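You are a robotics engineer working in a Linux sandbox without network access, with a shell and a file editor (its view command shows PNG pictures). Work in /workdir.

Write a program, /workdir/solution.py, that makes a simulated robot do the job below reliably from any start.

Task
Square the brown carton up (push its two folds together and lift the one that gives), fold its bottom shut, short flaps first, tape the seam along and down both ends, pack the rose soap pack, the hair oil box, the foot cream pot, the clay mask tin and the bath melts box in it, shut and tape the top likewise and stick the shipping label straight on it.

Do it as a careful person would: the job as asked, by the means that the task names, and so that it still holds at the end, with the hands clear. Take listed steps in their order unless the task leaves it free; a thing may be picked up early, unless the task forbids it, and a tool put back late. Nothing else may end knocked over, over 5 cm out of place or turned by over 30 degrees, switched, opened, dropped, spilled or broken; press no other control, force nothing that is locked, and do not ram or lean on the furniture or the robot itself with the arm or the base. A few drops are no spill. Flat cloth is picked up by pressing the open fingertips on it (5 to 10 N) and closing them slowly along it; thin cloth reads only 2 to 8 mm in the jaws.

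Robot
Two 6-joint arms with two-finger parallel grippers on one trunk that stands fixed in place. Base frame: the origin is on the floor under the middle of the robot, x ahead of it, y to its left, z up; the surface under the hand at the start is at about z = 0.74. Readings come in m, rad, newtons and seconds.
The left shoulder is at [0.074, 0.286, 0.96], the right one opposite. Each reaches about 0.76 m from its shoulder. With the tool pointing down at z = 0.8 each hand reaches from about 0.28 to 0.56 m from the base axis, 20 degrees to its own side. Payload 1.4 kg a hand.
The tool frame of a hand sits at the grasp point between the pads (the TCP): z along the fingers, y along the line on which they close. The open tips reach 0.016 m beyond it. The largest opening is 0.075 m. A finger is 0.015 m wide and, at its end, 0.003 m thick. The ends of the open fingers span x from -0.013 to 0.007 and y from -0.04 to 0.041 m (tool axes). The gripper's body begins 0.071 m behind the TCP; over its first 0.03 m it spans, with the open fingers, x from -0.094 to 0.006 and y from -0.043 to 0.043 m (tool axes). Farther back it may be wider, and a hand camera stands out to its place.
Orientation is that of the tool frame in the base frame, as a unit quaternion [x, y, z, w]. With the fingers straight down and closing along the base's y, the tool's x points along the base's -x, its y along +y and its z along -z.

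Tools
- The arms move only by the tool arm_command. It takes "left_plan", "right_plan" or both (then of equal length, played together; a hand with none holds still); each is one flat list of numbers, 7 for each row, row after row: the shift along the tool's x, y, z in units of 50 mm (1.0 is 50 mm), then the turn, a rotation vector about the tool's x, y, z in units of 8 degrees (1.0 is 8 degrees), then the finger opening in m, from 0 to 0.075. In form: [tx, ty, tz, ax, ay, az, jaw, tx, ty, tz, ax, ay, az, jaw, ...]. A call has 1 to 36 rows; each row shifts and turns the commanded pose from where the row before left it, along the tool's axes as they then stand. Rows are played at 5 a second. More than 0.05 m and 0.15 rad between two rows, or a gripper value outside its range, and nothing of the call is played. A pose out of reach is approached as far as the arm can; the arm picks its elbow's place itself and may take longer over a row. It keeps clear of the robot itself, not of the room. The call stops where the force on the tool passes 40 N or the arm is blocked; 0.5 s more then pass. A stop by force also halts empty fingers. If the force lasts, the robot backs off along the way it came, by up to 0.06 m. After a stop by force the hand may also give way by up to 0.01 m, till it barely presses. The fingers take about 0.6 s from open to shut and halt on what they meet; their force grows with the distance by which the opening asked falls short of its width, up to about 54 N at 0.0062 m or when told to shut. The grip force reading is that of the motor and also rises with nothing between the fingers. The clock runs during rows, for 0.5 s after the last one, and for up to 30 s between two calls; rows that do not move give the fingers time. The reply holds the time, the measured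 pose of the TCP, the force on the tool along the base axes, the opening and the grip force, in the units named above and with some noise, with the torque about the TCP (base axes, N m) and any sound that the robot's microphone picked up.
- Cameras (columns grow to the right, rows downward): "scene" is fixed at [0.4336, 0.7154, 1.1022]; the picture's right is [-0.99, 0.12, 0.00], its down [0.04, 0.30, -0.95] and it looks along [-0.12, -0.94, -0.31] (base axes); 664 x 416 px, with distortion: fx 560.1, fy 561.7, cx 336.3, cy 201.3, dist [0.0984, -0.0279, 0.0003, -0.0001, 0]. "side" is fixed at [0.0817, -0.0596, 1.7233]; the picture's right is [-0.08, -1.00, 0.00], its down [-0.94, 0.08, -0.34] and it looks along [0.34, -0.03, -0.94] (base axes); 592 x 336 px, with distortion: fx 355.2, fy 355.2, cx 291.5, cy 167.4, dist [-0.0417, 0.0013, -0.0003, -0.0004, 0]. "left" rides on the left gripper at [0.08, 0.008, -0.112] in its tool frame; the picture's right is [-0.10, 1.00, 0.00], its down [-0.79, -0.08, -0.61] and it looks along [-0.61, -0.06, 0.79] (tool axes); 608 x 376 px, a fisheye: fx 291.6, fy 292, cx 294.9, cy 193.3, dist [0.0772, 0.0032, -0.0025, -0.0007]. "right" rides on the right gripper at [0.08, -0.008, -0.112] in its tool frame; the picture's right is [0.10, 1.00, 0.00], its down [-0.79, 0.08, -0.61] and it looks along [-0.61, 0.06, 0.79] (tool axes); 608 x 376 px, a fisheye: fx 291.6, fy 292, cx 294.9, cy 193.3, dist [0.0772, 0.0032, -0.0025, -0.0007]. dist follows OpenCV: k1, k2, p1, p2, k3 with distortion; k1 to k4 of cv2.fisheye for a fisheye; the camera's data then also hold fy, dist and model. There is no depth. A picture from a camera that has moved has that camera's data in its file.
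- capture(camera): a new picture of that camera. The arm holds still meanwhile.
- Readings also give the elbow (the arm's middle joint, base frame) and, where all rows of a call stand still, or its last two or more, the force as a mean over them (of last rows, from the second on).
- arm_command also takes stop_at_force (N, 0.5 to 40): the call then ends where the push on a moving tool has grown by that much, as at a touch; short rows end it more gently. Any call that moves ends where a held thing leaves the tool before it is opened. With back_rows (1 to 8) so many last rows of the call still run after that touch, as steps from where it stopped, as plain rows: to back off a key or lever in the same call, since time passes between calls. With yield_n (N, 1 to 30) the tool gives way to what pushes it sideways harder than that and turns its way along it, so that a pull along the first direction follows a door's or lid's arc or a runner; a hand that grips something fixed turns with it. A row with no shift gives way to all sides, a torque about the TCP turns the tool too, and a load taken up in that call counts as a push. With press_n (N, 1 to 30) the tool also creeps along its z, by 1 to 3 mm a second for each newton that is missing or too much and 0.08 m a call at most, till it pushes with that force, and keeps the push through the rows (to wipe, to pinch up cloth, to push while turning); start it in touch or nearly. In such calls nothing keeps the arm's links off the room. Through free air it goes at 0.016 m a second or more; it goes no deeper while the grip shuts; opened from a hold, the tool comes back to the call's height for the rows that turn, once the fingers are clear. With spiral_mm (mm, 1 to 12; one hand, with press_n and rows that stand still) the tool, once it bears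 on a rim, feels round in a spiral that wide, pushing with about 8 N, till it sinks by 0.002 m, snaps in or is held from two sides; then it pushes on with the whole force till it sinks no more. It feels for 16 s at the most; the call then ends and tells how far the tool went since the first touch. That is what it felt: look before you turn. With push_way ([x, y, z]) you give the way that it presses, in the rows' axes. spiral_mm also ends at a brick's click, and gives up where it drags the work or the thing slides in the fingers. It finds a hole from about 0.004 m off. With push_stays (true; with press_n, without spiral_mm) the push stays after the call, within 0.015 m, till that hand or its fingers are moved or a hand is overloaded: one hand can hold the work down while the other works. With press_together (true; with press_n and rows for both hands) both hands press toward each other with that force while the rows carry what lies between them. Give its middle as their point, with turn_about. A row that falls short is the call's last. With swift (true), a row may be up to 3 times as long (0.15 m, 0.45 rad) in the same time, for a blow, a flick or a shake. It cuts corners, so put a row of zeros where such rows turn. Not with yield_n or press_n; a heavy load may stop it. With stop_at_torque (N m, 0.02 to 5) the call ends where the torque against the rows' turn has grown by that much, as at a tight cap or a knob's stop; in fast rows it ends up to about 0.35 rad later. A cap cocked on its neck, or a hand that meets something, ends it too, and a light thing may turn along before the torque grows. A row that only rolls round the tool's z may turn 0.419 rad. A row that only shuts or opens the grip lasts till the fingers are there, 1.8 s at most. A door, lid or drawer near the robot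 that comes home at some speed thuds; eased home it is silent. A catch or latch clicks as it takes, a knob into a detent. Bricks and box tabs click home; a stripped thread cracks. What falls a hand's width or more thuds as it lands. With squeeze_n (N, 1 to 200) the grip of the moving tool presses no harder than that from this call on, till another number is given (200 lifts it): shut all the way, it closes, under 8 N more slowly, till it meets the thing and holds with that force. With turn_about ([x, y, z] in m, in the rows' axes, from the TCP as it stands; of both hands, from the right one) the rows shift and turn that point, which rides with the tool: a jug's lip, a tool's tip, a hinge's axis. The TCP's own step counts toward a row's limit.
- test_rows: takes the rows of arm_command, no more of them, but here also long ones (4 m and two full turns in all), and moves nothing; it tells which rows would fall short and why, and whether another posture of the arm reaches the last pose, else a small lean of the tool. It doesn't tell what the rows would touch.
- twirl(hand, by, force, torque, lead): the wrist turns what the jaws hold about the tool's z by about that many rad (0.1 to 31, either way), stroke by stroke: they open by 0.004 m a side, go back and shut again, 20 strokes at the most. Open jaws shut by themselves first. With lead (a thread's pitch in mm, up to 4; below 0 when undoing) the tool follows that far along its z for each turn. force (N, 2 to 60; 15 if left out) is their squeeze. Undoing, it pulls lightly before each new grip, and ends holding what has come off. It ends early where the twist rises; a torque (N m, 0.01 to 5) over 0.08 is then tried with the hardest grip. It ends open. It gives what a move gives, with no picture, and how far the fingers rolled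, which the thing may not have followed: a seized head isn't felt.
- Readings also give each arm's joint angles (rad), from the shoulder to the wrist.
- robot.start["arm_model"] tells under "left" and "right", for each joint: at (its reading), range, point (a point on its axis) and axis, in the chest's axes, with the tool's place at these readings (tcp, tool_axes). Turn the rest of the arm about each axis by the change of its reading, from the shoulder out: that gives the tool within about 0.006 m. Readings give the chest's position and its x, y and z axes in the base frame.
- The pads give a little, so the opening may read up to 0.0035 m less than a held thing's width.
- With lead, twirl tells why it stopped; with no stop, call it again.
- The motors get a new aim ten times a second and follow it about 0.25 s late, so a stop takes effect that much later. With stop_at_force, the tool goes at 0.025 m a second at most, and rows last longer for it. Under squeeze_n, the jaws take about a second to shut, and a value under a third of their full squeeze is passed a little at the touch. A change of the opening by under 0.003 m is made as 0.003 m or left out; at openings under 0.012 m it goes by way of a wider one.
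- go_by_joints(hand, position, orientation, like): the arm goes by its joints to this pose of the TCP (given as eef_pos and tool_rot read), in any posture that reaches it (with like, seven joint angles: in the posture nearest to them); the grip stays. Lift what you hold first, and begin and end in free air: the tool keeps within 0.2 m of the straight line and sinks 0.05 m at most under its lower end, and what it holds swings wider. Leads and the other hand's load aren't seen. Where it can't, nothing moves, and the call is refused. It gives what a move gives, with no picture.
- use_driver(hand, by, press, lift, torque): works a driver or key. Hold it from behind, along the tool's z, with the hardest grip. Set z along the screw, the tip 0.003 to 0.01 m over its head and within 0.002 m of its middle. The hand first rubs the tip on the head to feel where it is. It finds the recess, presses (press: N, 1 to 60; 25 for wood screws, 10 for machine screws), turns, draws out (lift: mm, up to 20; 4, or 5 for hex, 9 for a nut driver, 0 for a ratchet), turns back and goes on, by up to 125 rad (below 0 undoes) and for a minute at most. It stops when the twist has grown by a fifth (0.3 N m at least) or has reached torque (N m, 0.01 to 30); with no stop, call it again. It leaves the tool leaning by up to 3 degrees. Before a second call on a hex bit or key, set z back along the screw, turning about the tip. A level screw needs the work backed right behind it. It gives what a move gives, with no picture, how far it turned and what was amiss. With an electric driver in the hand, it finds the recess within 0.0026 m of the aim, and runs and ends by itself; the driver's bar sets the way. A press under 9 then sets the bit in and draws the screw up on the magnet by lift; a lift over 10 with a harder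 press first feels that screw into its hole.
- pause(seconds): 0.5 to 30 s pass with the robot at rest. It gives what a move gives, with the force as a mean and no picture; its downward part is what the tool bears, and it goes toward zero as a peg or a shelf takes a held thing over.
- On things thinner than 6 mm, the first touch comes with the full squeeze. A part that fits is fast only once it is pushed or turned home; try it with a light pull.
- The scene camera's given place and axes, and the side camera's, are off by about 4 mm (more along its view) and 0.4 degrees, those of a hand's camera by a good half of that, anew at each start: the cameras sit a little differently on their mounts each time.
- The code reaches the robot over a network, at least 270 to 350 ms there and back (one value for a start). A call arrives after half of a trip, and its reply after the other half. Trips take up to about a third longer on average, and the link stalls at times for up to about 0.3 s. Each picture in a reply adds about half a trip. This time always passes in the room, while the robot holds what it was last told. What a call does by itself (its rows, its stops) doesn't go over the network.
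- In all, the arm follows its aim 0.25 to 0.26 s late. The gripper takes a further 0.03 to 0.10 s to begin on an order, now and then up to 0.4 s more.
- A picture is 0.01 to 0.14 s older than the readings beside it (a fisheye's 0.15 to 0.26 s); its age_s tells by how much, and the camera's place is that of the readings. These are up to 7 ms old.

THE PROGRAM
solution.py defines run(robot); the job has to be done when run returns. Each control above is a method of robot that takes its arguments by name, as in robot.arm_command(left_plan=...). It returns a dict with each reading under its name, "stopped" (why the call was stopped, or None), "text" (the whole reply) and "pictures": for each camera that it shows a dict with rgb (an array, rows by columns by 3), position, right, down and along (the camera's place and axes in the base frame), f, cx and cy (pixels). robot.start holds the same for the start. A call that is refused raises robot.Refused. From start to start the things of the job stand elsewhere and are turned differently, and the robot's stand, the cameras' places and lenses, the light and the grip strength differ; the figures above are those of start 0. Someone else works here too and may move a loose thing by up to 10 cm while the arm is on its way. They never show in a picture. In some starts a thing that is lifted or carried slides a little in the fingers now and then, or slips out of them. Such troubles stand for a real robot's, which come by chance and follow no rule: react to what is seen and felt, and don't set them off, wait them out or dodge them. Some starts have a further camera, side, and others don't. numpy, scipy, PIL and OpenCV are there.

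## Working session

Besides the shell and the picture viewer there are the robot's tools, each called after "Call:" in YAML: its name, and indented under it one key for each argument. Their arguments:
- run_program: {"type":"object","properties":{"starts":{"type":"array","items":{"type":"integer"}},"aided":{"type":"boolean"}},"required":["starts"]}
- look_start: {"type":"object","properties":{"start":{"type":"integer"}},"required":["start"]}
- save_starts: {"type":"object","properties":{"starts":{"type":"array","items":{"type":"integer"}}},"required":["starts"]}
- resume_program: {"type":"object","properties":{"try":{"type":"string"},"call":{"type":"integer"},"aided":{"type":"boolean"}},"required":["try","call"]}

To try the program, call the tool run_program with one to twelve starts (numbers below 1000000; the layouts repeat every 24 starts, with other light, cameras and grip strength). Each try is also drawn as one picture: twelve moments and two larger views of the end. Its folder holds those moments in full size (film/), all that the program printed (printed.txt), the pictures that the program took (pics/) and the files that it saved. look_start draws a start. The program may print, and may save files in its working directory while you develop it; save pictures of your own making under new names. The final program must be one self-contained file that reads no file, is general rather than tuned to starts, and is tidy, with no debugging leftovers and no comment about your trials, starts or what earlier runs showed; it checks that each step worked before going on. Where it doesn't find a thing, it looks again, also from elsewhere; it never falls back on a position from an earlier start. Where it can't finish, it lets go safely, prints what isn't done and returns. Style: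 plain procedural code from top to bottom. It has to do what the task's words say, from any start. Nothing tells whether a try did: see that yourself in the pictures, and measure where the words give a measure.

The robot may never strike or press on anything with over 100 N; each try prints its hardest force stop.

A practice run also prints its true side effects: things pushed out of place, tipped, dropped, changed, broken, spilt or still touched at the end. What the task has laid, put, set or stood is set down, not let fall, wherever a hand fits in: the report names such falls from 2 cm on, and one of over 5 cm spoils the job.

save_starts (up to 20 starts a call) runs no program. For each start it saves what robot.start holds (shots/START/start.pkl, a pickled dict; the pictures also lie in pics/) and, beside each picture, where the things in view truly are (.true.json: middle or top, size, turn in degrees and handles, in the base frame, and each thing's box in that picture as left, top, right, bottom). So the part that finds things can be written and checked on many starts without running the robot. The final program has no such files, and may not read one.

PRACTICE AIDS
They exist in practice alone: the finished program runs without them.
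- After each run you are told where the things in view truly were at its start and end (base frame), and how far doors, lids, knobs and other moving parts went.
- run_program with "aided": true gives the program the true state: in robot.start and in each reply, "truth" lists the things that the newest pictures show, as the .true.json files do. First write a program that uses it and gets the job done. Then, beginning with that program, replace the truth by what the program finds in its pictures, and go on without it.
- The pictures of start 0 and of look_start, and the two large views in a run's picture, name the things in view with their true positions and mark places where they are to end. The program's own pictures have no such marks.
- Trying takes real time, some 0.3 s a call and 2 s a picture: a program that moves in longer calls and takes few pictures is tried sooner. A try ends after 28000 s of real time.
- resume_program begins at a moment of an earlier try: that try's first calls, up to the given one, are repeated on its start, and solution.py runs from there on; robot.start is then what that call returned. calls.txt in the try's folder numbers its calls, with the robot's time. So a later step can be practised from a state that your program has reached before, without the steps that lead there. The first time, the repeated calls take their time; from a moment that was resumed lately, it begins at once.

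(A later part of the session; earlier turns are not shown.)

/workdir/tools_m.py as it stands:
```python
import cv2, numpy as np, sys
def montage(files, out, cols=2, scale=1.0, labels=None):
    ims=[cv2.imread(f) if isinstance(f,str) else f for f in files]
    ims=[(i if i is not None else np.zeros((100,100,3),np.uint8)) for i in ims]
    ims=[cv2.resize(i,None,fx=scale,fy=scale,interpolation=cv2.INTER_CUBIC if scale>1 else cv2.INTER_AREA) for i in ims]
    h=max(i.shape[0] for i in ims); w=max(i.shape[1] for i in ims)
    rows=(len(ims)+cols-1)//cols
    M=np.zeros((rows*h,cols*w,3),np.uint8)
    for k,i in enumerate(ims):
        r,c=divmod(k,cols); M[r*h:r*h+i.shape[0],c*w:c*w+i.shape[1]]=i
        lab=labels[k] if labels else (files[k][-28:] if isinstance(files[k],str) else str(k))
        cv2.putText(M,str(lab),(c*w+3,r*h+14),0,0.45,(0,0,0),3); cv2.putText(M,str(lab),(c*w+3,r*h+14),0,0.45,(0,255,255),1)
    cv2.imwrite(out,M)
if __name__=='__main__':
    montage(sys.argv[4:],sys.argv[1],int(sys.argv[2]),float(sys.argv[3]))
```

View /workdir/tmp/m1.png

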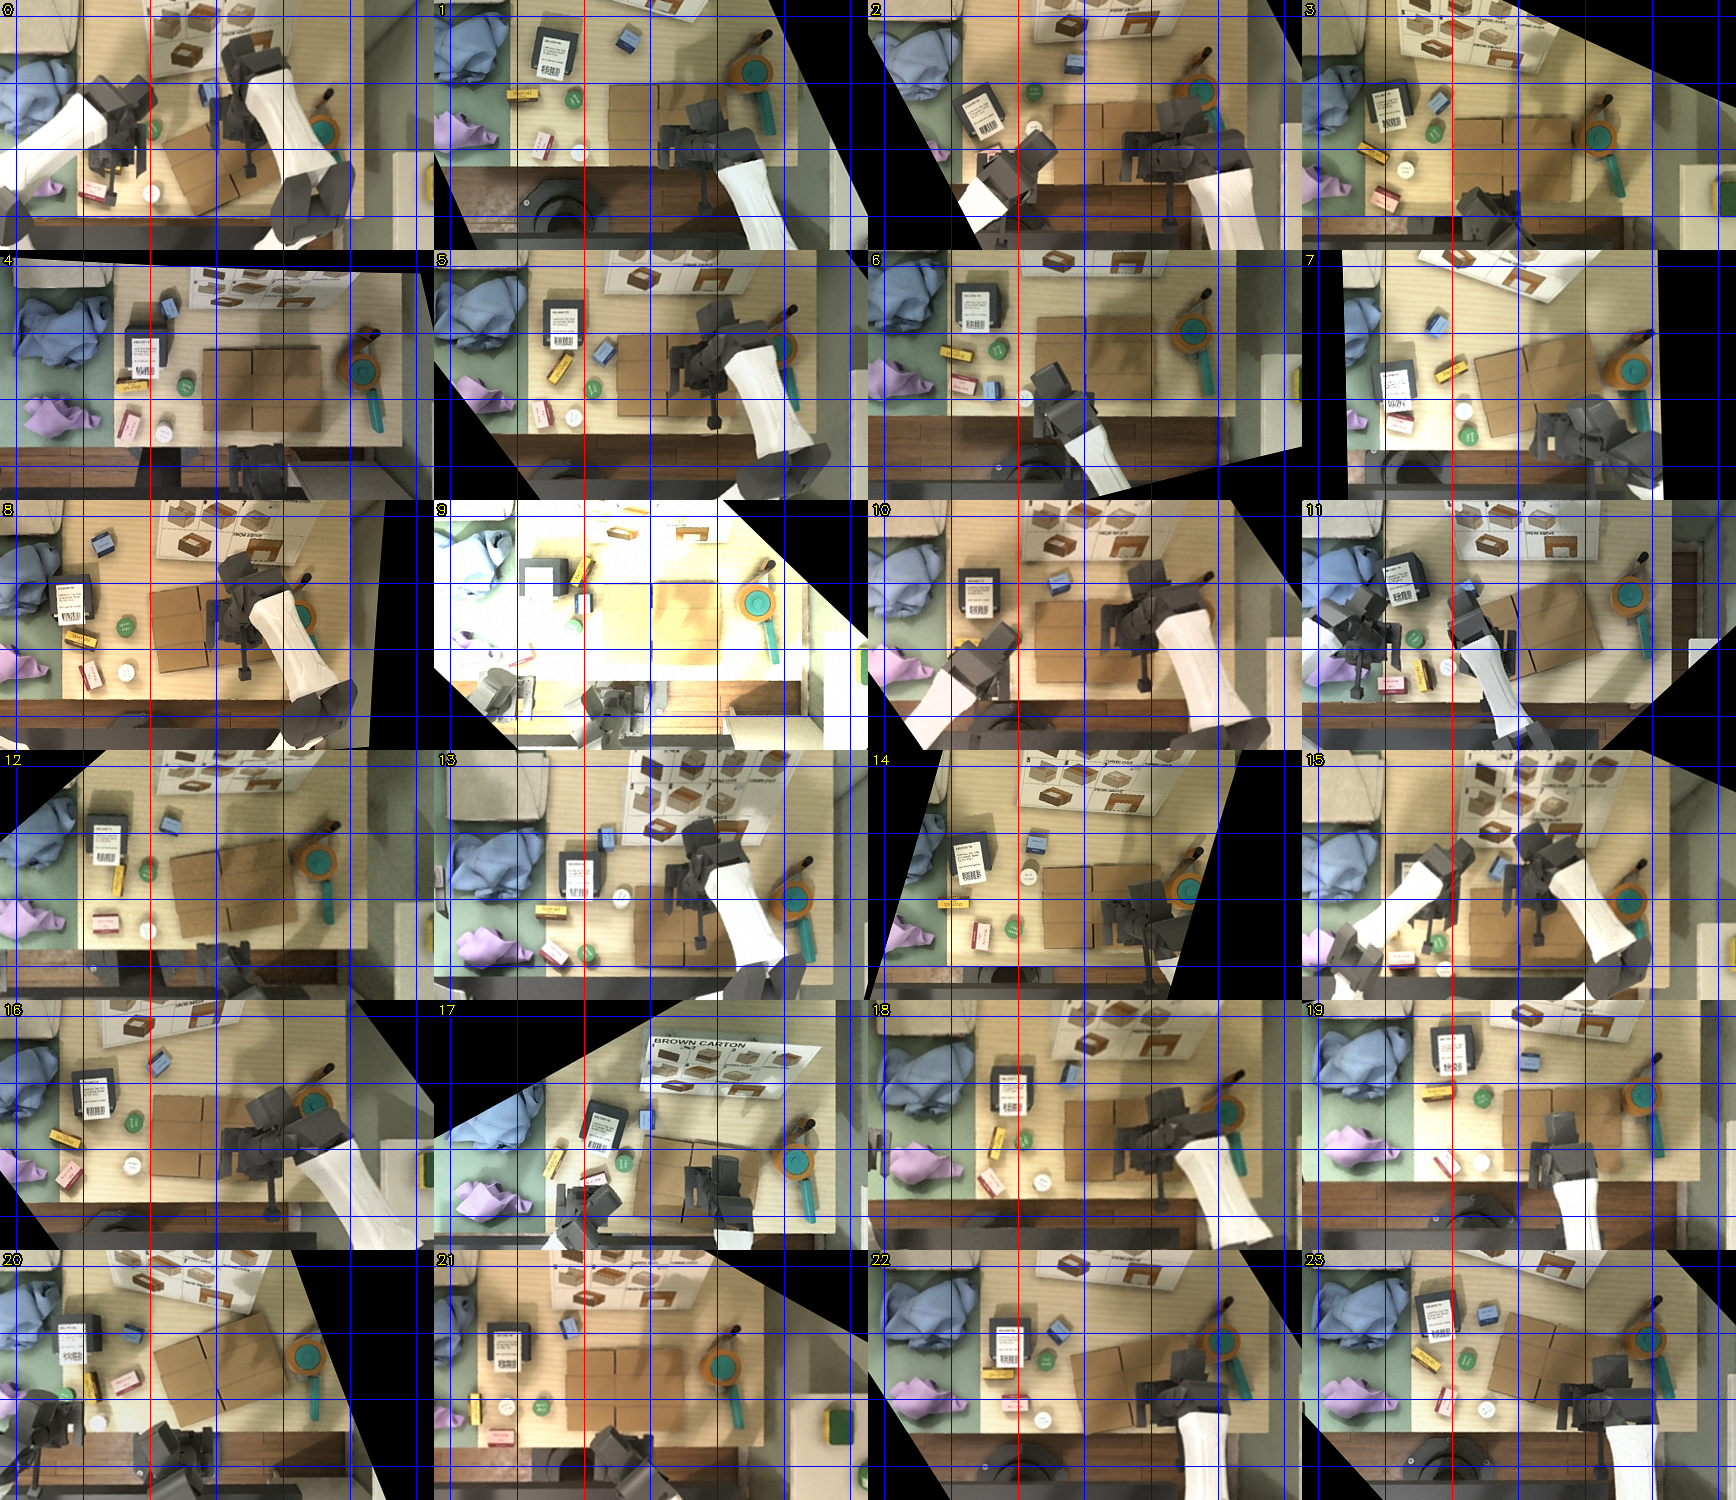

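```bash
cd /workdir; cat > solution.py <<'E'
import numpy as np, os, sys, time
from scipy.spatial.transform import Rotation as Rot
def tool(z,x):
    z=np.array(z,float); z/=np.linalg.norm(z); x=np.array(x,float); x-=z*(x@z); x/=np.linalg.norm(x)
    return np.c_[x,np.cross(z,x),z]
def run(robot):
    print(os.getcwd(), os.path.exists('/workdir/geo.py'), os.listdir('.'), sys.version, os.cpu_count())
    print([a for a in dir(robot) if not a.startswith('_')])
    t=time.time()
    r=robot.arm_command(right_plan=[0,0,0,0,0,0,0.075]*2)
    print(time.time()-t, list(r), list(r['pictures'])); print(r['text'])
    for k in range(3):
        r=robot.arm_command(right_plan=[0,0,0,0,0,0,0.075]*2); print(r['t'],r['right_eef_pos'])
    for d in (1,-1,1,-1):
        r=robot.arm_command(right_plan=[0,d*0.5,0,0,0,0,0.075]*4); print(r['t'],r['right_eef_pos'],r['right_tool_rot'],r['right_force'])
    for d in (1,1,1,1,-1,-1,-1,-1):
        r=robot.arm_command(right_plan=[0,0,d*0.1,0,0,0,0.075]); print(r['t'],r['right_eef_pos'],r['right_tool_rot'],r['right_force'])
    print(robot.test_rows(right_plan=[0,0,-9,0,0,0,0.075]))
    def go(p,z,x):
        q=Rot.from_matrix(tool(z,x)).as_quat()
        t=time.time()
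        try:
            r=robot.go_by_joints(hand='right',position=list(p),orientation=list(q)); print(time.time()-t,r['t'],p,r['right_eef_pos'],r['right_tool_rot'],q,r['right_joint angles'],r['stopped'])
        except robot.Refused as e: print('refused',e)
        t=time.time()
        r=robot.capture(camera='right'); print(time.time()-t,r['t'],list(r))
    go([0.52,-0.44,0.90],[0,0,-1],[-1,0,0])
    go([0.50,-0.46,0.86],[-0.3,0,-1],[-1,0,0])
    go([0.52,-0.36,0.84],[0,-0.2,-1],[0,1,0])
    go([0.50,-0.56,0.84],[0,0.2,-1],[0,-1,0])
    go([0.56,-0.44,0.86],[0,0,-1],[-1,0,0])
    go([0.44,-0.44,0.86],[0,0,-1],[-1,0,0])
    go([0.52,-0.12,0.90],[0.5,0,-1],[-1,0,0])
    go([0.54,-0.12,0.88],[0.3,0,-1],[-1,0,0])
    robot.capture(camera='scene')
E
```

```text
(no output)
```

Call:
run_program:
  starts: [3]
  aided: true

```text
start 3: the program crashed; ended at 21 s after 19 calls; force stops 0; side effects: none; picture: runs/003_start3/film.png
truly, at the start (base frame, m): brown carton middle [0.375, -0.105, 0.742], turned -90.0 degrees; rose soap pack middle [0.257, 0.204, 0.754], turned 66.0 degrees; brown carton inside top [0.333, -0.105, 0.818], turned -90.0 degrees; hair oil box middle [0.394, 0.24, 0.757], turned -119.0 degrees; foot cream pot middle [0.347, 0.14, 0.759], turned 87.0 degrees; clay mask tin middle [0.451, 0.057, 0.754], turned 37.0 degrees; bath melts box middle [0.544, 0.042, 0.758], turned -46.0 degrees; shipping label middle [0.522, 0.182, 0.815], turned -78.0 degrees; purple face cloth middle [0.302, 0.435, 0.768], its own corners [[0.325, 0.547, 0.743], [0.36, 0.43, 0.745], [0.268, 0.32, 0.743], [0.366, 0.452, 0.786]], 21% lying open; brown carton left bottom flap middle [0.293, -0.075, 0.748], turned to 0.0 degrees (shut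 90.0, open 0.0); brown carton front bottom flap middle [0.289, -0.105, 0.742], turned to 0.0 degrees (shut 90.0, open 0.0); brown carton left wall middle [0.375, -0.075, 0.748], turned to 2.0 degrees (shut 90.0, open 0.0); brown carton back bottom flap middle [0.289, -0.255, 0.751], turned to 0.0 degrees (shut 90.0, open 0.0); brown carton left top flap middle [0.457, -0.075, 0.748], turned to 0.0 degrees (shut 90.0, open 0.0); brown carton back wall middle [0.375, -0.255, 0.751], turned to 178.0 degrees (shut 90.0, open 0.0); brown carton front top flap middle [0.461, -0.105, 0.742], turned to 0.0 degrees (shut 90.0, open 0.0)
truly, at the end (base frame, m): brown carton middle [0.375, -0.105, 0.742], turned -90.0 degrees; rose soap pack middle [0.257, 0.204, 0.754], turned 66.0 degrees; brown carton inside top [0.333, -0.105, 0.818], turned -90.0 degrees; hair oil box middle [0.394, 0.24, 0.757], turned -119.0 degrees; foot cream pot middle [0.347, 0.14, 0.759], turned 87.0 degrees; clay mask tin middle [0.451, 0.057, 0.754], turned 37.0 degrees; bath melts box middle [0.544, 0.042, 0.758], turned -46.0 degrees; shipping label middle [0.522, 0.182, 0.815], turned -78.0 degrees; purple face cloth middle [0.302, 0.435, 0.768], its own corners [[0.325, 0.547, 0.743], [0.36, 0.43, 0.745], [0.268, 0.32, 0.743], [0.366, 0.452, 0.786]], 21% lying open; brown carton left bottom flap middle [0.293, -0.075, 0.748], turned to 0.0 degrees (shut 90.0, open 0.0); brown carton front bottom flap middle [0.289, -0.105, 0.742], turned to 0.0 degrees (shut 90.0, open 0.0); brown carton left wall middle [0.375, -0.075, 0.748], turned to 2.0 degrees (shut 90.0, open 0.0); brown carton back bottom flap middle [0.289, -0.255, 0.751], turned to 0.0 degrees (shut 90.0, open 0.0); brown carton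 left top flap middle [0.457, -0.075, 0.748], turned to 0.0 degrees (shut 90.0, open 0.0); brown carton back wall middle [0.375, -0.255, 0.751], turned to 178.0 degrees (shut 90.0, open 0.0); brown carton front top flap middle [0.461, -0.105, 0.742], turned to 0.0 degrees (shut 90.0, open 0.0)
truly, parts that move: brown carton left bottom flap turns from 90 (shut) to 0 (open) degrees: 0 at the start, 0 to 0 on the way, 0 at the end; brown carton front bottom flap turns from 90 (shut) to 0 (open) degrees: 0 at the start, 0 to 0 on the way, 0 at the end; brown carton left wall turns from 90 (shut) to 0 (open) degrees: 2 at the start, 2 to 2 on the way, 2 at the end; brown carton back bottom flap turns from 90 (shut) to 0 (open) degrees: 0 at the start, 0 to 0 on the way, 0 at the end; brown carton left top flap turns from 90 (shut) to 0 (open) degrees: 0 at the start, 0 to 0 on the way, 0 at the end; brown carton back wall turns from 90 (shut) to 0 (open) degrees: 178 at the start, 178 to 178 on the way, 178 at the end; brown carton front top flap turns from 90 (shut) to 0 (open) degrees: 0 at the start, 0 to 0 on the way, 0 at the end
': -78.0, 'tilt': 0, 'foot_top_z': [0.814, 0.816]}, {'name': 'purple face cloth', 'centre': [0.302, 0.435, 0.768], 'corners': [[0.26, 0.496, 0.762], [0.268, 0.32, 0.743], [0.325, 0.349, 0.765], [0.325, 0.547, 0.743]], 'top_z': 0.818, 'own_corners': [[0.325, 0.547, 0.743], [0.36, 0.43, 0.745], [0.268, 0.32, 0.743], [0.366, 0.452, 0.786]], 'lies_open': 0.21}, {'name': 'brown carton left bottom flap', 'centre': [0.293, -0.075, 0.748], 'handles': [[0.263, -0.099, 0.749]], 'moves': 'turns', 'axis': [0.0, -1.0, 0.03], 'pivot': [0.331, -0.075, 0.748], 'now': 0.0, 'shut_open': [90.0, 0.0]}, {'name': 'brown carton front bottom flap', 'centre': [0.289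, -0.105, 0.742], 'handles': [[0.259, -0.071, 0.742]], 'moves': 'turns', 'axis': [0.0, 1.0, 0.0], 'pivot': [0.327, -0.105, 0.742], 'now': 0.0, 'shut_open': [90.0, 0.0]}, {'name': 'brown carton left wall', 'centre': [0.375, -0.075, 0.748], 'moves': 'turns', 'axis': [-1.0, 0.0, 0.0], 'pivot': [0.375, -0.15, 0.749], 'now': 2.0, 'shut_open': [90.0, 0.0]}, {'name': 'brown carton back bottom flap', 'centre': [0.289, -0.255, 0.751], 'handles': [[0.259, -0.289, 0.751]], 'moves': 'turns', 'axis': [0.0, -1.0, 0.0], 'pivot': [0.327, -0.255, 0.751], 'now': 0.0, 'shut_open': [90.0, 0.0]}, {'name': 'brown carton left top flap', 'centre': [0.457, -0.075, 0.748], 'handles': [[0.487, -0.075, 0.748]], 'moves': 'turns', 'axis': [0.0, 1.0, -0.03], 'pivot': [0.419, -0.075, 0.748], 'now': 0.0, 'shut_open': [90.0, 0.0]}, {'name': 'brown carton back wall', 'centre': [0.375, -0.255, 0.751], 'moves': 'turns', 'axis': [-1.0, 0.0, 0.0], 'pivot': [0.375, -0.36, 0.749], 'now': 178.0, 'shut_open': [90.0, 0.0]}, {'name': 'brown carton front top flap', 'centre': [0.461, -0.105, 0.742], 'handles': [[0.491, -0.105, 0.742]], 'moves': 'turns', 'axis': [0.0, -1.0, 0.0], 'pivot': [0.423, -0.105, 0.742], 'now': 0.0, 'shut_open': [90.0, 0.0]}], 'pictures': {}}
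refused it found no way there; nothing moved
Traceback (most recent call last):
  File "solution.py", line 27, in run
    go([0.52,-0.44,0.90],[0,0,-1],[-1,0,0])
    ~~^^^^^^^^^^^^^^^^^^^^^^^^^^^^^^^^^^^^^
  File "solution.py", line 26, in go
    r=robot.capture(camera='right'); print(time.time()-t,r['t'],list(r))
                                                         ~^^^^^
KeyError: 't'
```

```bash
cd /workdir; ls runs/003_start3 runs/003_start3/* | head -50; cut -c1-400 runs/003_start3/printed.txt; cat runs/003_start3/calls.txt | head -5
```

```text
runs/003_start3/calls.txt
runs/003_start3/film.png
runs/003_start3/printed.txt
runs/003_start3/solution.py

runs/003_start3:
calls.txt
film
film.png
pics
printed.txt
solution.py

runs/003_start3/film:
00_0s.png
01_0s.png
02_7s.png
03_7s.png
04_7s.png
05_13s.png
06_13s.png
07_18s.png
08_18s.png
09_18s.png
10_21s.png
11_21s.png

runs/003_start3/pics:
000_left.json
000_left.png
000_right.json
000_right.png
000_scene.json
000_scene.png
000_side.json
000_side.png
022_right.json
022_right.png
/workdir/runs/003_start3 True ['.link', 'solution.py', 'printed.txt', 'pics'] 3.13.15 (main, Aug  5 2026, 12:25:43) [GCC 15.3.0] 2
['Refused', 'start']
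1.0201694965362549 ['stopped', 'text', 't', 'left_eef_pos', 'left_tool_rot', 'left_force', 'left_mean force', 'left_torque', 'left_width', 'left_finger_force', 'left_joint angles', 'left_elbow', 'right_eef_pos', 'right_tool_rot', 'right_force', 'right_mean force', 'right_torque', 'right_width', 'right_finger_force', 'right_joint angles', 'right_elbow', "right joints allow a turn about the tool's z
t: 1.1
left_eef_pos: [0.2507, 0.4693, 1.0145]
left_tool_rot: [-0.004, 1.0, 0.004, -0.001]
left_force: [-0.8, 0.5, 0.6]
left_mean force: [-0.24, 0.07, -0.02]
left_torque: [0.01, -0.02, 0.01]
left_width: 0.0751
left_finger_force: 0.1
left_joint angles: [-0.621, 0.07, 0.0, 1.616, 1.452, 1.578, -0.613]
left_elbow: [0.0908, 0.3219, 1.2229]
right_eef_pos: [0.2578, -0.0876, 1.0078]
right_tool_rot: [-0.006, 1.0, 0.005, 0.0]
right_force: [-0.3, 0.2, -0.2]
right_mean force: [-0.27, -0.2, -0.1]
right_torque: [0.01, -0.01, 0.01]
right_width: 0.0751
right_finger_force: 0.1
right_joint angles: [0.717, 0.19, 0.0, 1.506, 1.438, 1.562, 0.705]
right_elbow: [0.1129, -0.254, 1.219]
right joints allow a turn about the tool's z of: [1.396, -2.967]
chest position: [0.0001, 0.0, 0.96]
chest axes: [[1.0, 0.0, 0.0], [0.0, 1.0, 0.0], [0.0, 0.0, 1.0]]
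2.4 [0.2578, -0.0876, 1.0078]
3.6 [0.2579, -0.0876, 1.0078]
4.8 [0.2579, -0.0876, 1.0079]
6.6 [0.2569, 0.0114, 1.0069] [-0.011, 1.0, 0.01, 0.002] [-3.2, -2.6, -1.8]
8.2 [0.2575, -0.0895, 1.0079] [0.004, 1.0, 0.003, -0.004] [2.1, 3.3, 1.2]
9.9 [0.2578, 0.0067, 1.0086] [-0.012, 1.0, 0.013, 0.005] [-1.7, -3.3, -2.5]
11.5 [0.2556, -0.0951, 1.0069] [0.004, 1.0, 0.003, -0.004] [1.2, 1.9, 1.9]
12.5 [0.2565, -0.0944, 1.0017] [-0.002, 1.0, 0.004, -0.003] [2.0, 1.6, 1.2]
13.5 [0.2566, -0.0946, 0.9973] [-0.001, 1.0, 0.004, -0.003] [2.8, 2.6, 1.6]
14.6 [0.2573, -0.0948, 0.9925] [-0.001, 1.0, 0.004, -0.003] [1.1, 1.0, 1.7]
15.6 [0.2571, -0.0948, 0.9873] [-0.001, 1.0, 0.004, -0.003] [2.1, 2.1, 1.5]
16.6 [0.2598, -0.0928, 0.9901] [-0.001, 1.0, 0.008, 0.003] [-0.8, 0.0, -0.9]
17.6 [0.2592, -0.0925, 0.995] [-0.003, 1.0, 0.009, 0.003] [-0.1, -1.4, -1.3]
18.6 [0.2595, -0.092, 0.9997] [-0.003, 1.0, 0.01, 0.004] [-2.0, -1.4, -1.9]
19.7 [0.2589, -0.0928, 1.004] [-0.003, 1.0, 0.009, 0.003] [-1.9, -1.2, -1.6]
{'stopped': None, 'text': 'right hand would fall short: row 1 (row 1: joint 4 at its end (1 is at the shoulder); short by 0.424 m and 0.0 rad; no clear posture reaches the last pose from here)', 'right hand would fall short': 'row 1 (row 1: joint 4 at its end (1 is at the shoulder); short by 0.424 m and 0.0 rad; no clear posture reaches the last pose from here)', 'truth': [{'name': 'brown carton',
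refused it found no way there; nothing moved
Traceback (most recent call last):
  File "solution.py", line 27, in run
    go([0.52,-0.44,0.90],[0,0,-1],[-1,0,0])
    ~~^^^^^^^^^^^^^^^^^^^^^^^^^^^^^^^^^^^^^
  File "solution.py", line 26, in go
    r=robot.capture(camera='right'); print(time.time()-t,r['t'],list(r))
                                                         ~^^^^^
KeyError: 't'
1 1.1 s arm_command
2 2.4 s arm_command
3 3.6 s arm_command
4 4.8 s arm_command
5 6.6 s arm_command
```

```bash
cd /workdir; sed -n 3p runs/003_start3/printed.txt | cut -c380-700; cat > kin.py <<'E'
import numpy as np
from scipy.spatial.transform import Rotation as Rot
LIM=np.array([[-2.583,3.019],[-1.536,2.059],[0.035,3.054],[-1.536,1.536],[0.035,3.107],[-2.059,2.059]])
def tool(z,x):
    z=np.array(z,float); z/=np.linalg.norm(z); x=np.array(x,float); x=x-z*(x@z); x/=np.linalg.norm(x)
    return np.c_[x,np.cross(z,x),z]
def turn(axis,deg):
    a=np.array(axis,float); return Rot.from_rotvec(a/np.linalg.norm(a)*np.radians(deg)).as_matrix()
def ik(hand,p,R):
    side=1 if hand=='left' else -1
    x,z=R[:,0],R[:,2]
    w=np.asarray(p)-0.1663*z-0.044*x-[0.06,0.3*side,0.96]
    yaw=np.arctan2(w[1],w[0]); er=np.array([np.cos(yaw),np.sin(yaw),0]); n=np.array([-er[1],er[0],0])
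    b=np.arcsin(np.clip(z@n,-1,1)); phi=np.arctan2(-z[2],z@er)
    if phi<-2: phi+=2*np.pi
    u=np.sin(phi)*er+np.array([0,0,np.cos(phi)])
    roll=np.arctan2(np.cross(-u,x)@z,-u@x)
    r=w@er-0.02-0.074*np.cos(phi); h=w[2]+0.074*np.sin(phi)
    L1,L2=0.264,np.hypot(0.245,0.06); D=np.hypot(r,h)
    c=(D*D-L1*L1-L2*L2)/(2*L1*L2); over=max(0,D-L1-L2)
    g=np.arccos(np.clip(c,-1,1))
    q2=np.arctan2(r,h)-np.arctan2(L2*np.sin(g),L1+L2*np.cos(g)); q3=g+np.arctan2(0.06,0.245)
    q=np.array([-side*yaw,q2,q3,phi-q2-q3+np.pi/2,np.pi/2+side*b,-side*roll])
    m=min((q-LIM[:,0]).min(),(LIM[:,1]-q).min(),(L1+L2-D)*8)
    return q,m
E
python3 - <<'E'
import pickle,numpy as np
from kin import *
np.set_printoptions(precision=3,suppress=True,linewidth=200)
for s in (0,3,17):
  st=pickle.load(open('shots/%d/start.pkl'%s,'rb'))
  for h in('left','right'):
    print(ik(h,st[h+'_eef_pos'],Rot.from_quat(st[h+'_tool_rot']).as_matrix()),st[h+'_joint angles'])
print('radial reach of TCP from the arm base, by lean outward (deg) and z; camera toward robot / away(roll n.a.)')
for lean in (-20,-10,0,10,20,30,45,60,75,90,105):
    row=[]
    for z in (0.76,0.80,0.85,0.90,0.95,1.0,1.05,1.1):
        R=turn([0,1,0],-lean)@tool([0,0,-1],[-1,0,0])
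        ok=[r for r in np.arange(0.05,0.9,0.01) if ik('right',[0.06+r,-0.3,z],R)[1]>0.02]
        row.append('%.2f-%.2f'%(ok[0],ok[-1]) if ok else '    -    ')
    print('%4d'%lean,*row)
E
```

```text
rn about the tool's z of", 'chest position', 'chest axes', 'truth', 'pictures'] []
(array([0.8  , 0.357, 1.497, 1.28 , 1.578, 0.792]), np.float64(0.25553956136584755)) [0.799, 0.358, 0.0, 1.497, 1.279, 1.578, 0.791]
(array([0.265, 0.215, 1.683, 1.238, 1.566, 0.257]), np.float64(0.29792640268394055)) [0.265, 0.213, 0.0, 1.686, 1.236, 1.566, 0.257]
(array([-0.623,  0.07 ,  1.616,  1.452,  1.576, -0.616]), np.float64(0.08351067667538814)) [-0.621, 0.07, 0.0, 1.616, 1.452, 1.578, -0.613]
(array([0.718, 0.191, 1.505, 1.439, 1.563, 0.706]), np.float64(0.09705265113466122)) [0.717, 0.19, 0.0, 1.506, 1.438, 1.562, 0.705]
(array([0.884, 0.528, 1.249, 1.358, 1.576, 0.876]), np.float64(0.1775579319634646)) [0.885, 0.527, 0.0, 1.25, 1.358, 1.578, 0.876]
(array([-0.064,  0.137,  1.776,  1.223,  1.562, -0.074]), np.float64(0.3127794097746983)) [-0.063, 0.136, 0.0, 1.777, 1.223, 1.564, -0.073]
radial reach of TCP from the arm base, by lean outward (deg) and z; camera toward robot / away(roll n.a.)
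 -20 0.05-0.40 0.05-0.39 0.05-0.36 0.05-0.32 0.05-0.25     -         -         -    
 -10 0.05-0.44 0.05-0.44 0.05-0.42 0.05-0.39 0.05-0.33     -         -         -    
   0 0.06-0.48 0.05-0.48 0.05-0.47 0.05-0.45 0.05-0.41 0.11-0.34     -         -    
  10 0.10-0.53 0.06-0.52 0.05-0.51 0.05-0.49 0.05-0.47 0.08-0.43 0.16-0.35     -    
  20 0.15-0.57 0.11-0.56 0.05-0.55 0.05-0.54 0.05-0.51 0.07-0.49 0.11-0.44 0.21-0.35
  30 0.19-0.61 0.16-0.61 0.07-0.60 0.05-0.58 0.05-0.56 0.06-0.53 0.09-0.50 0.13-0.45
  45 0.25-0.67 0.24-0.67 0.14-0.66 0.12-0.65 0.09-0.63 0.09-0.61 0.09-0.58 0.09-0.54
  60 0.32-0.71 0.30-0.71 0.29-0.71 0.19-0.71 0.16-0.69 0.13-0.68 0.13-0.65 0.13-0.62
  75 0.47-0.74 0.43-0.75 0.35-0.75 0.32-0.75 0.22-0.74 0.20-0.73 0.16-0.71 0.15-0.69
  90 0.59-0.74 0.57-0.76 0.54-0.76 0.48-0.77 0.35-0.77 0.30-0.76 0.22-0.75 0.19-0.73
 105 0.67-0.72 0.66-0.74 0.65-0.76 0.63-0.77 0.59-0.77 0.52-0.77 0.32-0.77 0.23-0.76
```

```bash
cd /workdir; cat > dev.py <<'E'
import numpy as np, cv2, time, pickle
from scipy.spatial.transform import Rotation as Rot
from kin import *
from geo import *
np.set_printoptions(precision=3,suppress=True,linewidth=200)
S={'jaw':{}}
def init(robot):
    S['robot']=robot; S['r']=robot.start; S['n']=0
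    for h in('left','right'):
        w=robot.start.get(h+'_width',0.075); S['jaw'][h]=0.0 if robot.start.get(h+'_finger_force',0)>5 else min(0.075,max(0,w))
def pose(h): r=S['r']; return np.array(r[h+'_eef_pos']),Rot.from_quat(r[h+'_tool_rot']).as_matrix()
def force(h): return np.array(S['r'][h+'_force'])
def width(h): return S['r'][h+'_width']
def ang(A,B): return np.linalg.norm(Rot.from_matrix(A.T@B).as_rotvec())
def steps(h,a,b,step,turnstep):
    return max(1,int(np.ceil(max(np.linalg.norm(b[0]-a[0])/step,ang(a[1],b[1])/turnstep)-1e-6)))
def call(**kw):
    r=S['robot'].arm_command(**kw); S['r']=r; S['n']+=1
    if r['stopped']: print('   STOPPED',r['stopped'])
    return r
def move(left=None,right=None,step=0.03,turnstep=0.12,hold=0,frm=None,**kw):
    """left/right: list of (p,R[,jaw]) waypoints, equal length"""
    P={h:w for h,w in(('left',left),('right',right)) if w is not None}
    P={h:([w] if isinstance(w,tuple) else w) for h,w in P.items()}
    cur={h:(frm[h] if frm and h in frm else pose(h)) for h in P}; rows={h:[] for h in P}
    N=len(next(iter(P.values())))
    for k in range(N):
        tg={h:(np.array(P[h][k][0],float),P[h][k][1]) for h in P}
        n=max(steps(h,cur[h],tg[h],step,turnstep) for h in P)
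        for h in P:
            if len(P[h][k])>2: S['jaw'][h]=P[h][k][2]
            m=ik(h,*tg[h])
            if m[1]<0: print('   unreachable',h,tg[h][0],m)
            p,R=cur[h]; w=Rot.from_matrix(R.T@tg[h][1]).as_rotvec()/n; d=(tg[h][0]-p)/n; dR=Rot.from_rotvec(w).as_matrix()
            for i in range(n):
                rows[h].append([*(R.T@d/0.05),*(w/np.radians(8)),S['jaw'][h]]); R=R@dR
            cur[h]=tg[h]
    for h in P: rows[h]+= [[0]*6+[S['jaw'][h]]]*hold
    n=len(rows[h])
    for i in range(0,n,36):
        r=call(**{h+'_plan':[float(v) for row in rows[h][i:i+36] for v in row] for h in P},**kw)
        if r['stopped']: break
    return r
def settle(left=None,right=None,tol=0.002,n=2):
    for _ in range(n):
        bad={h:w for h,w in(('left',left),('right',right)) if w is not None and (np.linalg.norm(pose(h)[0]-w[0])>tol or ang(pose(h)[1],w[1])>0.025)}
        if not bad: break
        move(**bad)
def go(left=None,right=None,**kw):
    r=move(left,right,**kw)
    if not r['stopped']: settle(*[(w[-1] if isinstance(w,list) else w) for w in(left,right)])
    return S['r']
def rel(h,d,**kw):
    p,R=pose(h); return move(**{h:(p+d,R)},**kw)
def grip(h,w,**kw):
    S['jaw'][h]=w; return call(**{h+'_plan':[0]*6+[w]},**kw)
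def cap(c):
    r=S['robot'].capture(camera=c); S['n']+=1
    if 'truth' in r: S['truth']={t['name']:t for t in r['truth']}
    return r['pictures'][c]
def show(tag=''):
    r=S['r']; print('[%d] %s t=%.0f'%(S['n'],tag,r['t']),*['| %s p=%s F=%s w=%.4f'%(h[0],pose(h)[0],np.round(force(h),0),width(h)) for h in('left','right')])
def carton():
    T=S.get('truth',{}); c=T.get('brown carton',{})
    print('   carton',c.get('centre'),c.get('yaw'),c.get('tilt'),{k[13:].replace(' flap','').replace('bottom','B').replace('top','T'):t['now'] for k,t in sorted(T.items()) if 'now' in t})
def lean(h,p,deg,roll=0,x=None):
    """tool leaning outward from the arm's base by deg; x: wished tool x"""
    b=np.array([0.06,0.3 if h=='left' else -0.3]); e=np.r_[np.array(p[:2])-b,0]; e/=np.linalg.norm(e)
    z=np.sin(np.radians(deg))*e+[0,0,-np.cos(np.radians(deg))]
    R=tool(z,x if x is not None else -e+[0,0,-0.001-np.tan(np.radians(min(deg,85)))])
    return np.array(p,float),R@turn([0,0,1],roll)
E
cat > solution.py <<'E'
import sys; sys.path.insert(0,'/workdir')
from dev import *
def run(robot):
    init(robot)
    for p,z,x in [([0.50,-0.44,0.87],[0,0,-1],[-1,0,0]),([0.54,-0.46,0.84],[0.2,0,-1],[-1,0,0]),([0.50,-0.40,0.84],[0,0,-1],[0,1,0]),([0.48,-0.40,0.84],[0,0,-1],[-1,0,0]),([0.50,-0.50,0.84],[0,0,-1],[0,-1,0]),([0.40,-0.46,0.84],[0,0,-1],[-1,0,0]),
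       ([0.50,-0.52,0.82],[0,0.5,-1],[0,-1,0]),([0.50,-0.46,0.90],[0,0,-1],[-1,0,0]),([0.50,-0.38,0.82],[0,-0.5,-1],[0,1,0]),([0.50,-0.30,0.90],[0.3,0,-1],[-1,0,0]),
       ([0.58,-0.16,0.88],[0.4,0,-1],[-1,0,0]),([0.56,-0.16,0.86],[0.8,0,-1],[-1,0,0])]:
        go(right=(p,tool(z,x))); show(); cap('right')
    cap('scene')
E
```

```text
(no output)
```

Call:
run_program:
  starts: [3]

```text
start 3: the program ran to its end; ended at 64 s after 44 calls; force stops 0; side effects: none; picture: runs/004_start3/film.png
truly, at the start (base frame, m): brown carton middle [0.375, -0.105, 0.742], turned -90.0 degrees; rose soap pack middle [0.257, 0.204, 0.754], turned 66.0 degrees; brown carton inside top [0.333, -0.105, 0.818], turned -90.0 degrees; hair oil box middle [0.394, 0.24, 0.757], turned -119.0 degrees; foot cream pot middle [0.347, 0.14, 0.759], turned 87.0 degrees; clay mask tin middle [0.451, 0.057, 0.754], turned 37.0 degrees; bath melts box middle [0.544, 0.042, 0.758], turned -46.0 degrees; shipping label middle [0.522, 0.182, 0.815], turned -78.0 degrees; purple face cloth middle [0.302, 0.435, 0.768], its own corners [[0.325, 0.547, 0.743], [0.36, 0.43, 0.745], [0.268, 0.32, 0.743], [0.366, 0.452, 0.786]], 21% lying open; brown carton left bottom flap middle [0.293, -0.075, 0.748], turned to 0.0 degrees (shut 90.0, open 0.0); brown carton front bottom flap middle [0.289, -0.105, 0.742], turned to 0.0 degrees (shut 90.0, open 0.0); brown carton left wall middle [0.375, -0.075, 0.748], turned to 2.0 degrees (shut 90.0, open 0.0); brown carton back bottom flap middle [0.289, -0.255, 0.751], turned to 0.0 degrees (shut 90.0, open 0.0); brown carton left top flap middle [0.457, -0.075, 0.748], turned to 0.0 degrees (shut 90.0, open 0.0); brown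 carton back wall middle [0.375, -0.255, 0.751], turned to 178.0 degrees (shut 90.0, open 0.0); brown carton front top flap middle [0.461, -0.105, 0.742], turned to 0.0 degrees (shut 90.0, open 0.0)
truly, at the end (base frame, m): brown carton middle [0.375, -0.105, 0.742], turned -90.0 degrees; rose soap pack middle [0.257, 0.204, 0.754], turned 66.0 degrees; brown carton inside top [0.333, -0.105, 0.818], turned -90.0 degrees; hair oil box middle [0.394, 0.24, 0.757], turned -119.0 degrees; foot cream pot middle [0.347, 0.14, 0.759], turned 87.0 degrees; clay mask tin middle [0.451, 0.057, 0.754], turned 37.0 degrees; bath melts box middle [0.544, 0.042, 0.758], turned -46.0 degrees; shipping label middle [0.522, 0.182, 0.815], turned -78.0 degrees; brown carton front top flap middle [0.461, -0.105, 0.742], turned to 0.0 degrees (shut 90.0, open 0.0); brown carton left top flap middle [0.457, -0.075, 0.748], turned to 0.0 degrees (shut 90.0, open 0.0); brown carton back top flap middle [0.461, -0.255, 0.751], turned to 0.0 degrees (shut 90.0, open 0.0); leaflet middle [0.76, -0.063, 0.873], turned -98.0 degrees; brown carton left wall middle [0.375, -0.075, 0.748], turned to 2.0 degrees (shut 90.0, open 0.0); brown carton back wall middle [0.375, -0.255, 0.751], turned to 178.0 degrees (shut 90.0, open 0.0); purple face cloth middle [0.302, 0.435, 0.768], its own corners [[0.325, 0.547, 0.743], [0.36, 0.43, 0.745], [0.268, 0.32, 0.743], [0.366, 0.452, 0.786]], 21% lying open; brown carton front bottom flap middle [0.289, -0.105, 0.742], turned to 0.0 degrees (shut 90.0, open 0.0)
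truly, parts that move: brown carton left bottom flap turns from 90 (shut) to 0 (open) degrees: 0 at the start, 0 to 0 on the way, 0 at the end; brown carton front bottom flap turns from 90 (shut) to 0 (open) degrees: 0 at the start, 0 to 0 on the way, 0 at the end; brown carton left wall turns from 90 (shut) to 0 (open) degrees: 2 at the start, 2 to 2 on the way, 2 at the end; brown carton back bottom flap turns from 90 (shut) to 0 (open) degrees: 0 at the start, 0 to 0 on the way, 0 at the end; brown carton left top flap turns from 90 (shut) to 0 (open) degrees: 0 at the start, 0 to 0 on the way, 0 at the end; brown carton back wall turns from 90 (shut) to 0 (open) degrees: 178 at the start, 178 to 178 on the way, 178 at the end; brown carton front top flap turns from 90 (shut) to 0 (open) degrees: 0 at the start, 0 to 0 on the way, 0 at the end; brown carton back top flap turns from 90 (shut) to 0 (open) degrees: 0 at the start, 0 to 0 on the way, 0 at the end
[2]  t=5 | l p=[0.251 0.469 1.014] F=[-0.  0.  0.] w=0.0751 | r p=[ 0.501 -0.441  0.871] F=[-2. -0.  1.] w=0.0751
[6]  t=9 | l p=[0.251 0.469 1.014] F=[-1. -0.  1.] w=0.0751 | r p=[ 0.544 -0.461  0.839] F=[-1.  0. -1.] w=0.0751
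[10]  t=15 | l p=[0.251 0.469 1.014] F=[ 0. -0.  0.] w=0.0751 | r p=[ 0.5   -0.4    0.841] F=[ 5. -2.  0.] w=0.0751
[14]  t=21 | l p=[0.251 0.469 1.014] F=[-0. -0. -0.] w=0.0751 | r p=[ 0.481 -0.401  0.841] F=[ 2. -1.  1.] w=0.0751
[17]  t=26 | l p=[0.251 0.469 1.014] F=[ 0. -0. -1.] w=0.0751 | r p=[ 0.501 -0.499  0.841] F=[-1. -0. -2.] w=0.0751
[20]  t=31 | l p=[0.251 0.469 1.014] F=[1. 1. 2.] w=0.0751 | r p=[ 0.401 -0.459  0.84 ] F=[ 4. -2. -1.] w=0.0751
   unreachable right [ 0.5  -0.52  0.82] (array([-0.525,  1.376,  0.24 ,  1.772,  1.174, -2.146]), np.float64(-0.2355685959623819))
   unreachable right [ 0.5  -0.52  0.82] (array([-0.525,  1.376,  0.24 ,  1.772,  1.174, -2.146]), np.float64(-0.2355685959623819))
   unreachable right [ 0.5  -0.52  0.82] (array([-0.525,  1.376,  0.24 ,  1.772,  1.174, -2.146]), np.float64(-0.2355685959623819))
[24]  t=37 | l p=[0.251 0.469 1.014] F=[-1.  0. -0.] w=0.0751 | r p=[ 0.496 -0.517  0.822] F=[-4.  3. -0.] w=0.0751
   unreachable right [ 0.5  -0.46  0.9 ] (array([-0.319,  1.218,  0.24 ,  1.683,  1.571, -0.319]), np.float64(-0.1473672957022809))
   unreachable right [ 0.5  -0.46  0.9 ] (array([-0.319,  1.218,  0.24 ,  1.683,  1.571, -0.319]), np.float64(-0.1473672957022809))
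   unreachable right [ 0.5  -0.46  0.9 ] (array([-0.319,  1.218,  0.24 ,  1.683,  1.571, -0.319]), np.float64(-0.1473672957022809))
[28]  t=43 | l p=[0.251 0.469 1.014] F=[-0.  0. -0.] w=0.0751 | r p=[ 0.498 -0.46   0.891] F=[ 3. -2.  0.] w=0.0751
[31]  t=49 | l p=[0.251 0.469 1.014] F=[-1.  0.  1.] w=0.0751 | r p=[ 0.499 -0.381  0.819] F=[-2.  0.  0.] w=0.0751
[35]  t=55 | l p=[0.251 0.469 1.014] F=[ 0.  0. -0.] w=0.0751 | r p=[ 0.5   -0.298  0.902] F=[-5. -1. -2.] w=0.0751
[38]  t=59 | l p=[0.251 0.469 1.014] F=[0. 0. 0.] w=0.0751 | r p=[ 0.58  -0.161  0.88 ] F=[-5. -1. -1.] w=0.0751
[42]  t=63 | l p=[0.251 0.469 1.014] F=[0. 0. 1.] w=0.0751 | r p=[ 0.568 -0.16   0.867] F=[-2. -0. -1.] w=0.0751
```

```bash
cd /workdir; R=runs/004_start3/pics; ls $R | grep png | tr '\n' ' '; python3 tools_m.py tmp/m1.png 3 1.1 $(ls $R/*_right.png | tail -12)
```

```text
000_left.png 000_right.png 000_scene.png 000_side.png 003_right.png 008_right.png 013_right.png 018_right.png 022_right.png 026_right.png 031_right.png 036_right.png 040_right.png 045_right.png 049_right.png 053_right.png 054_scene.png 
```

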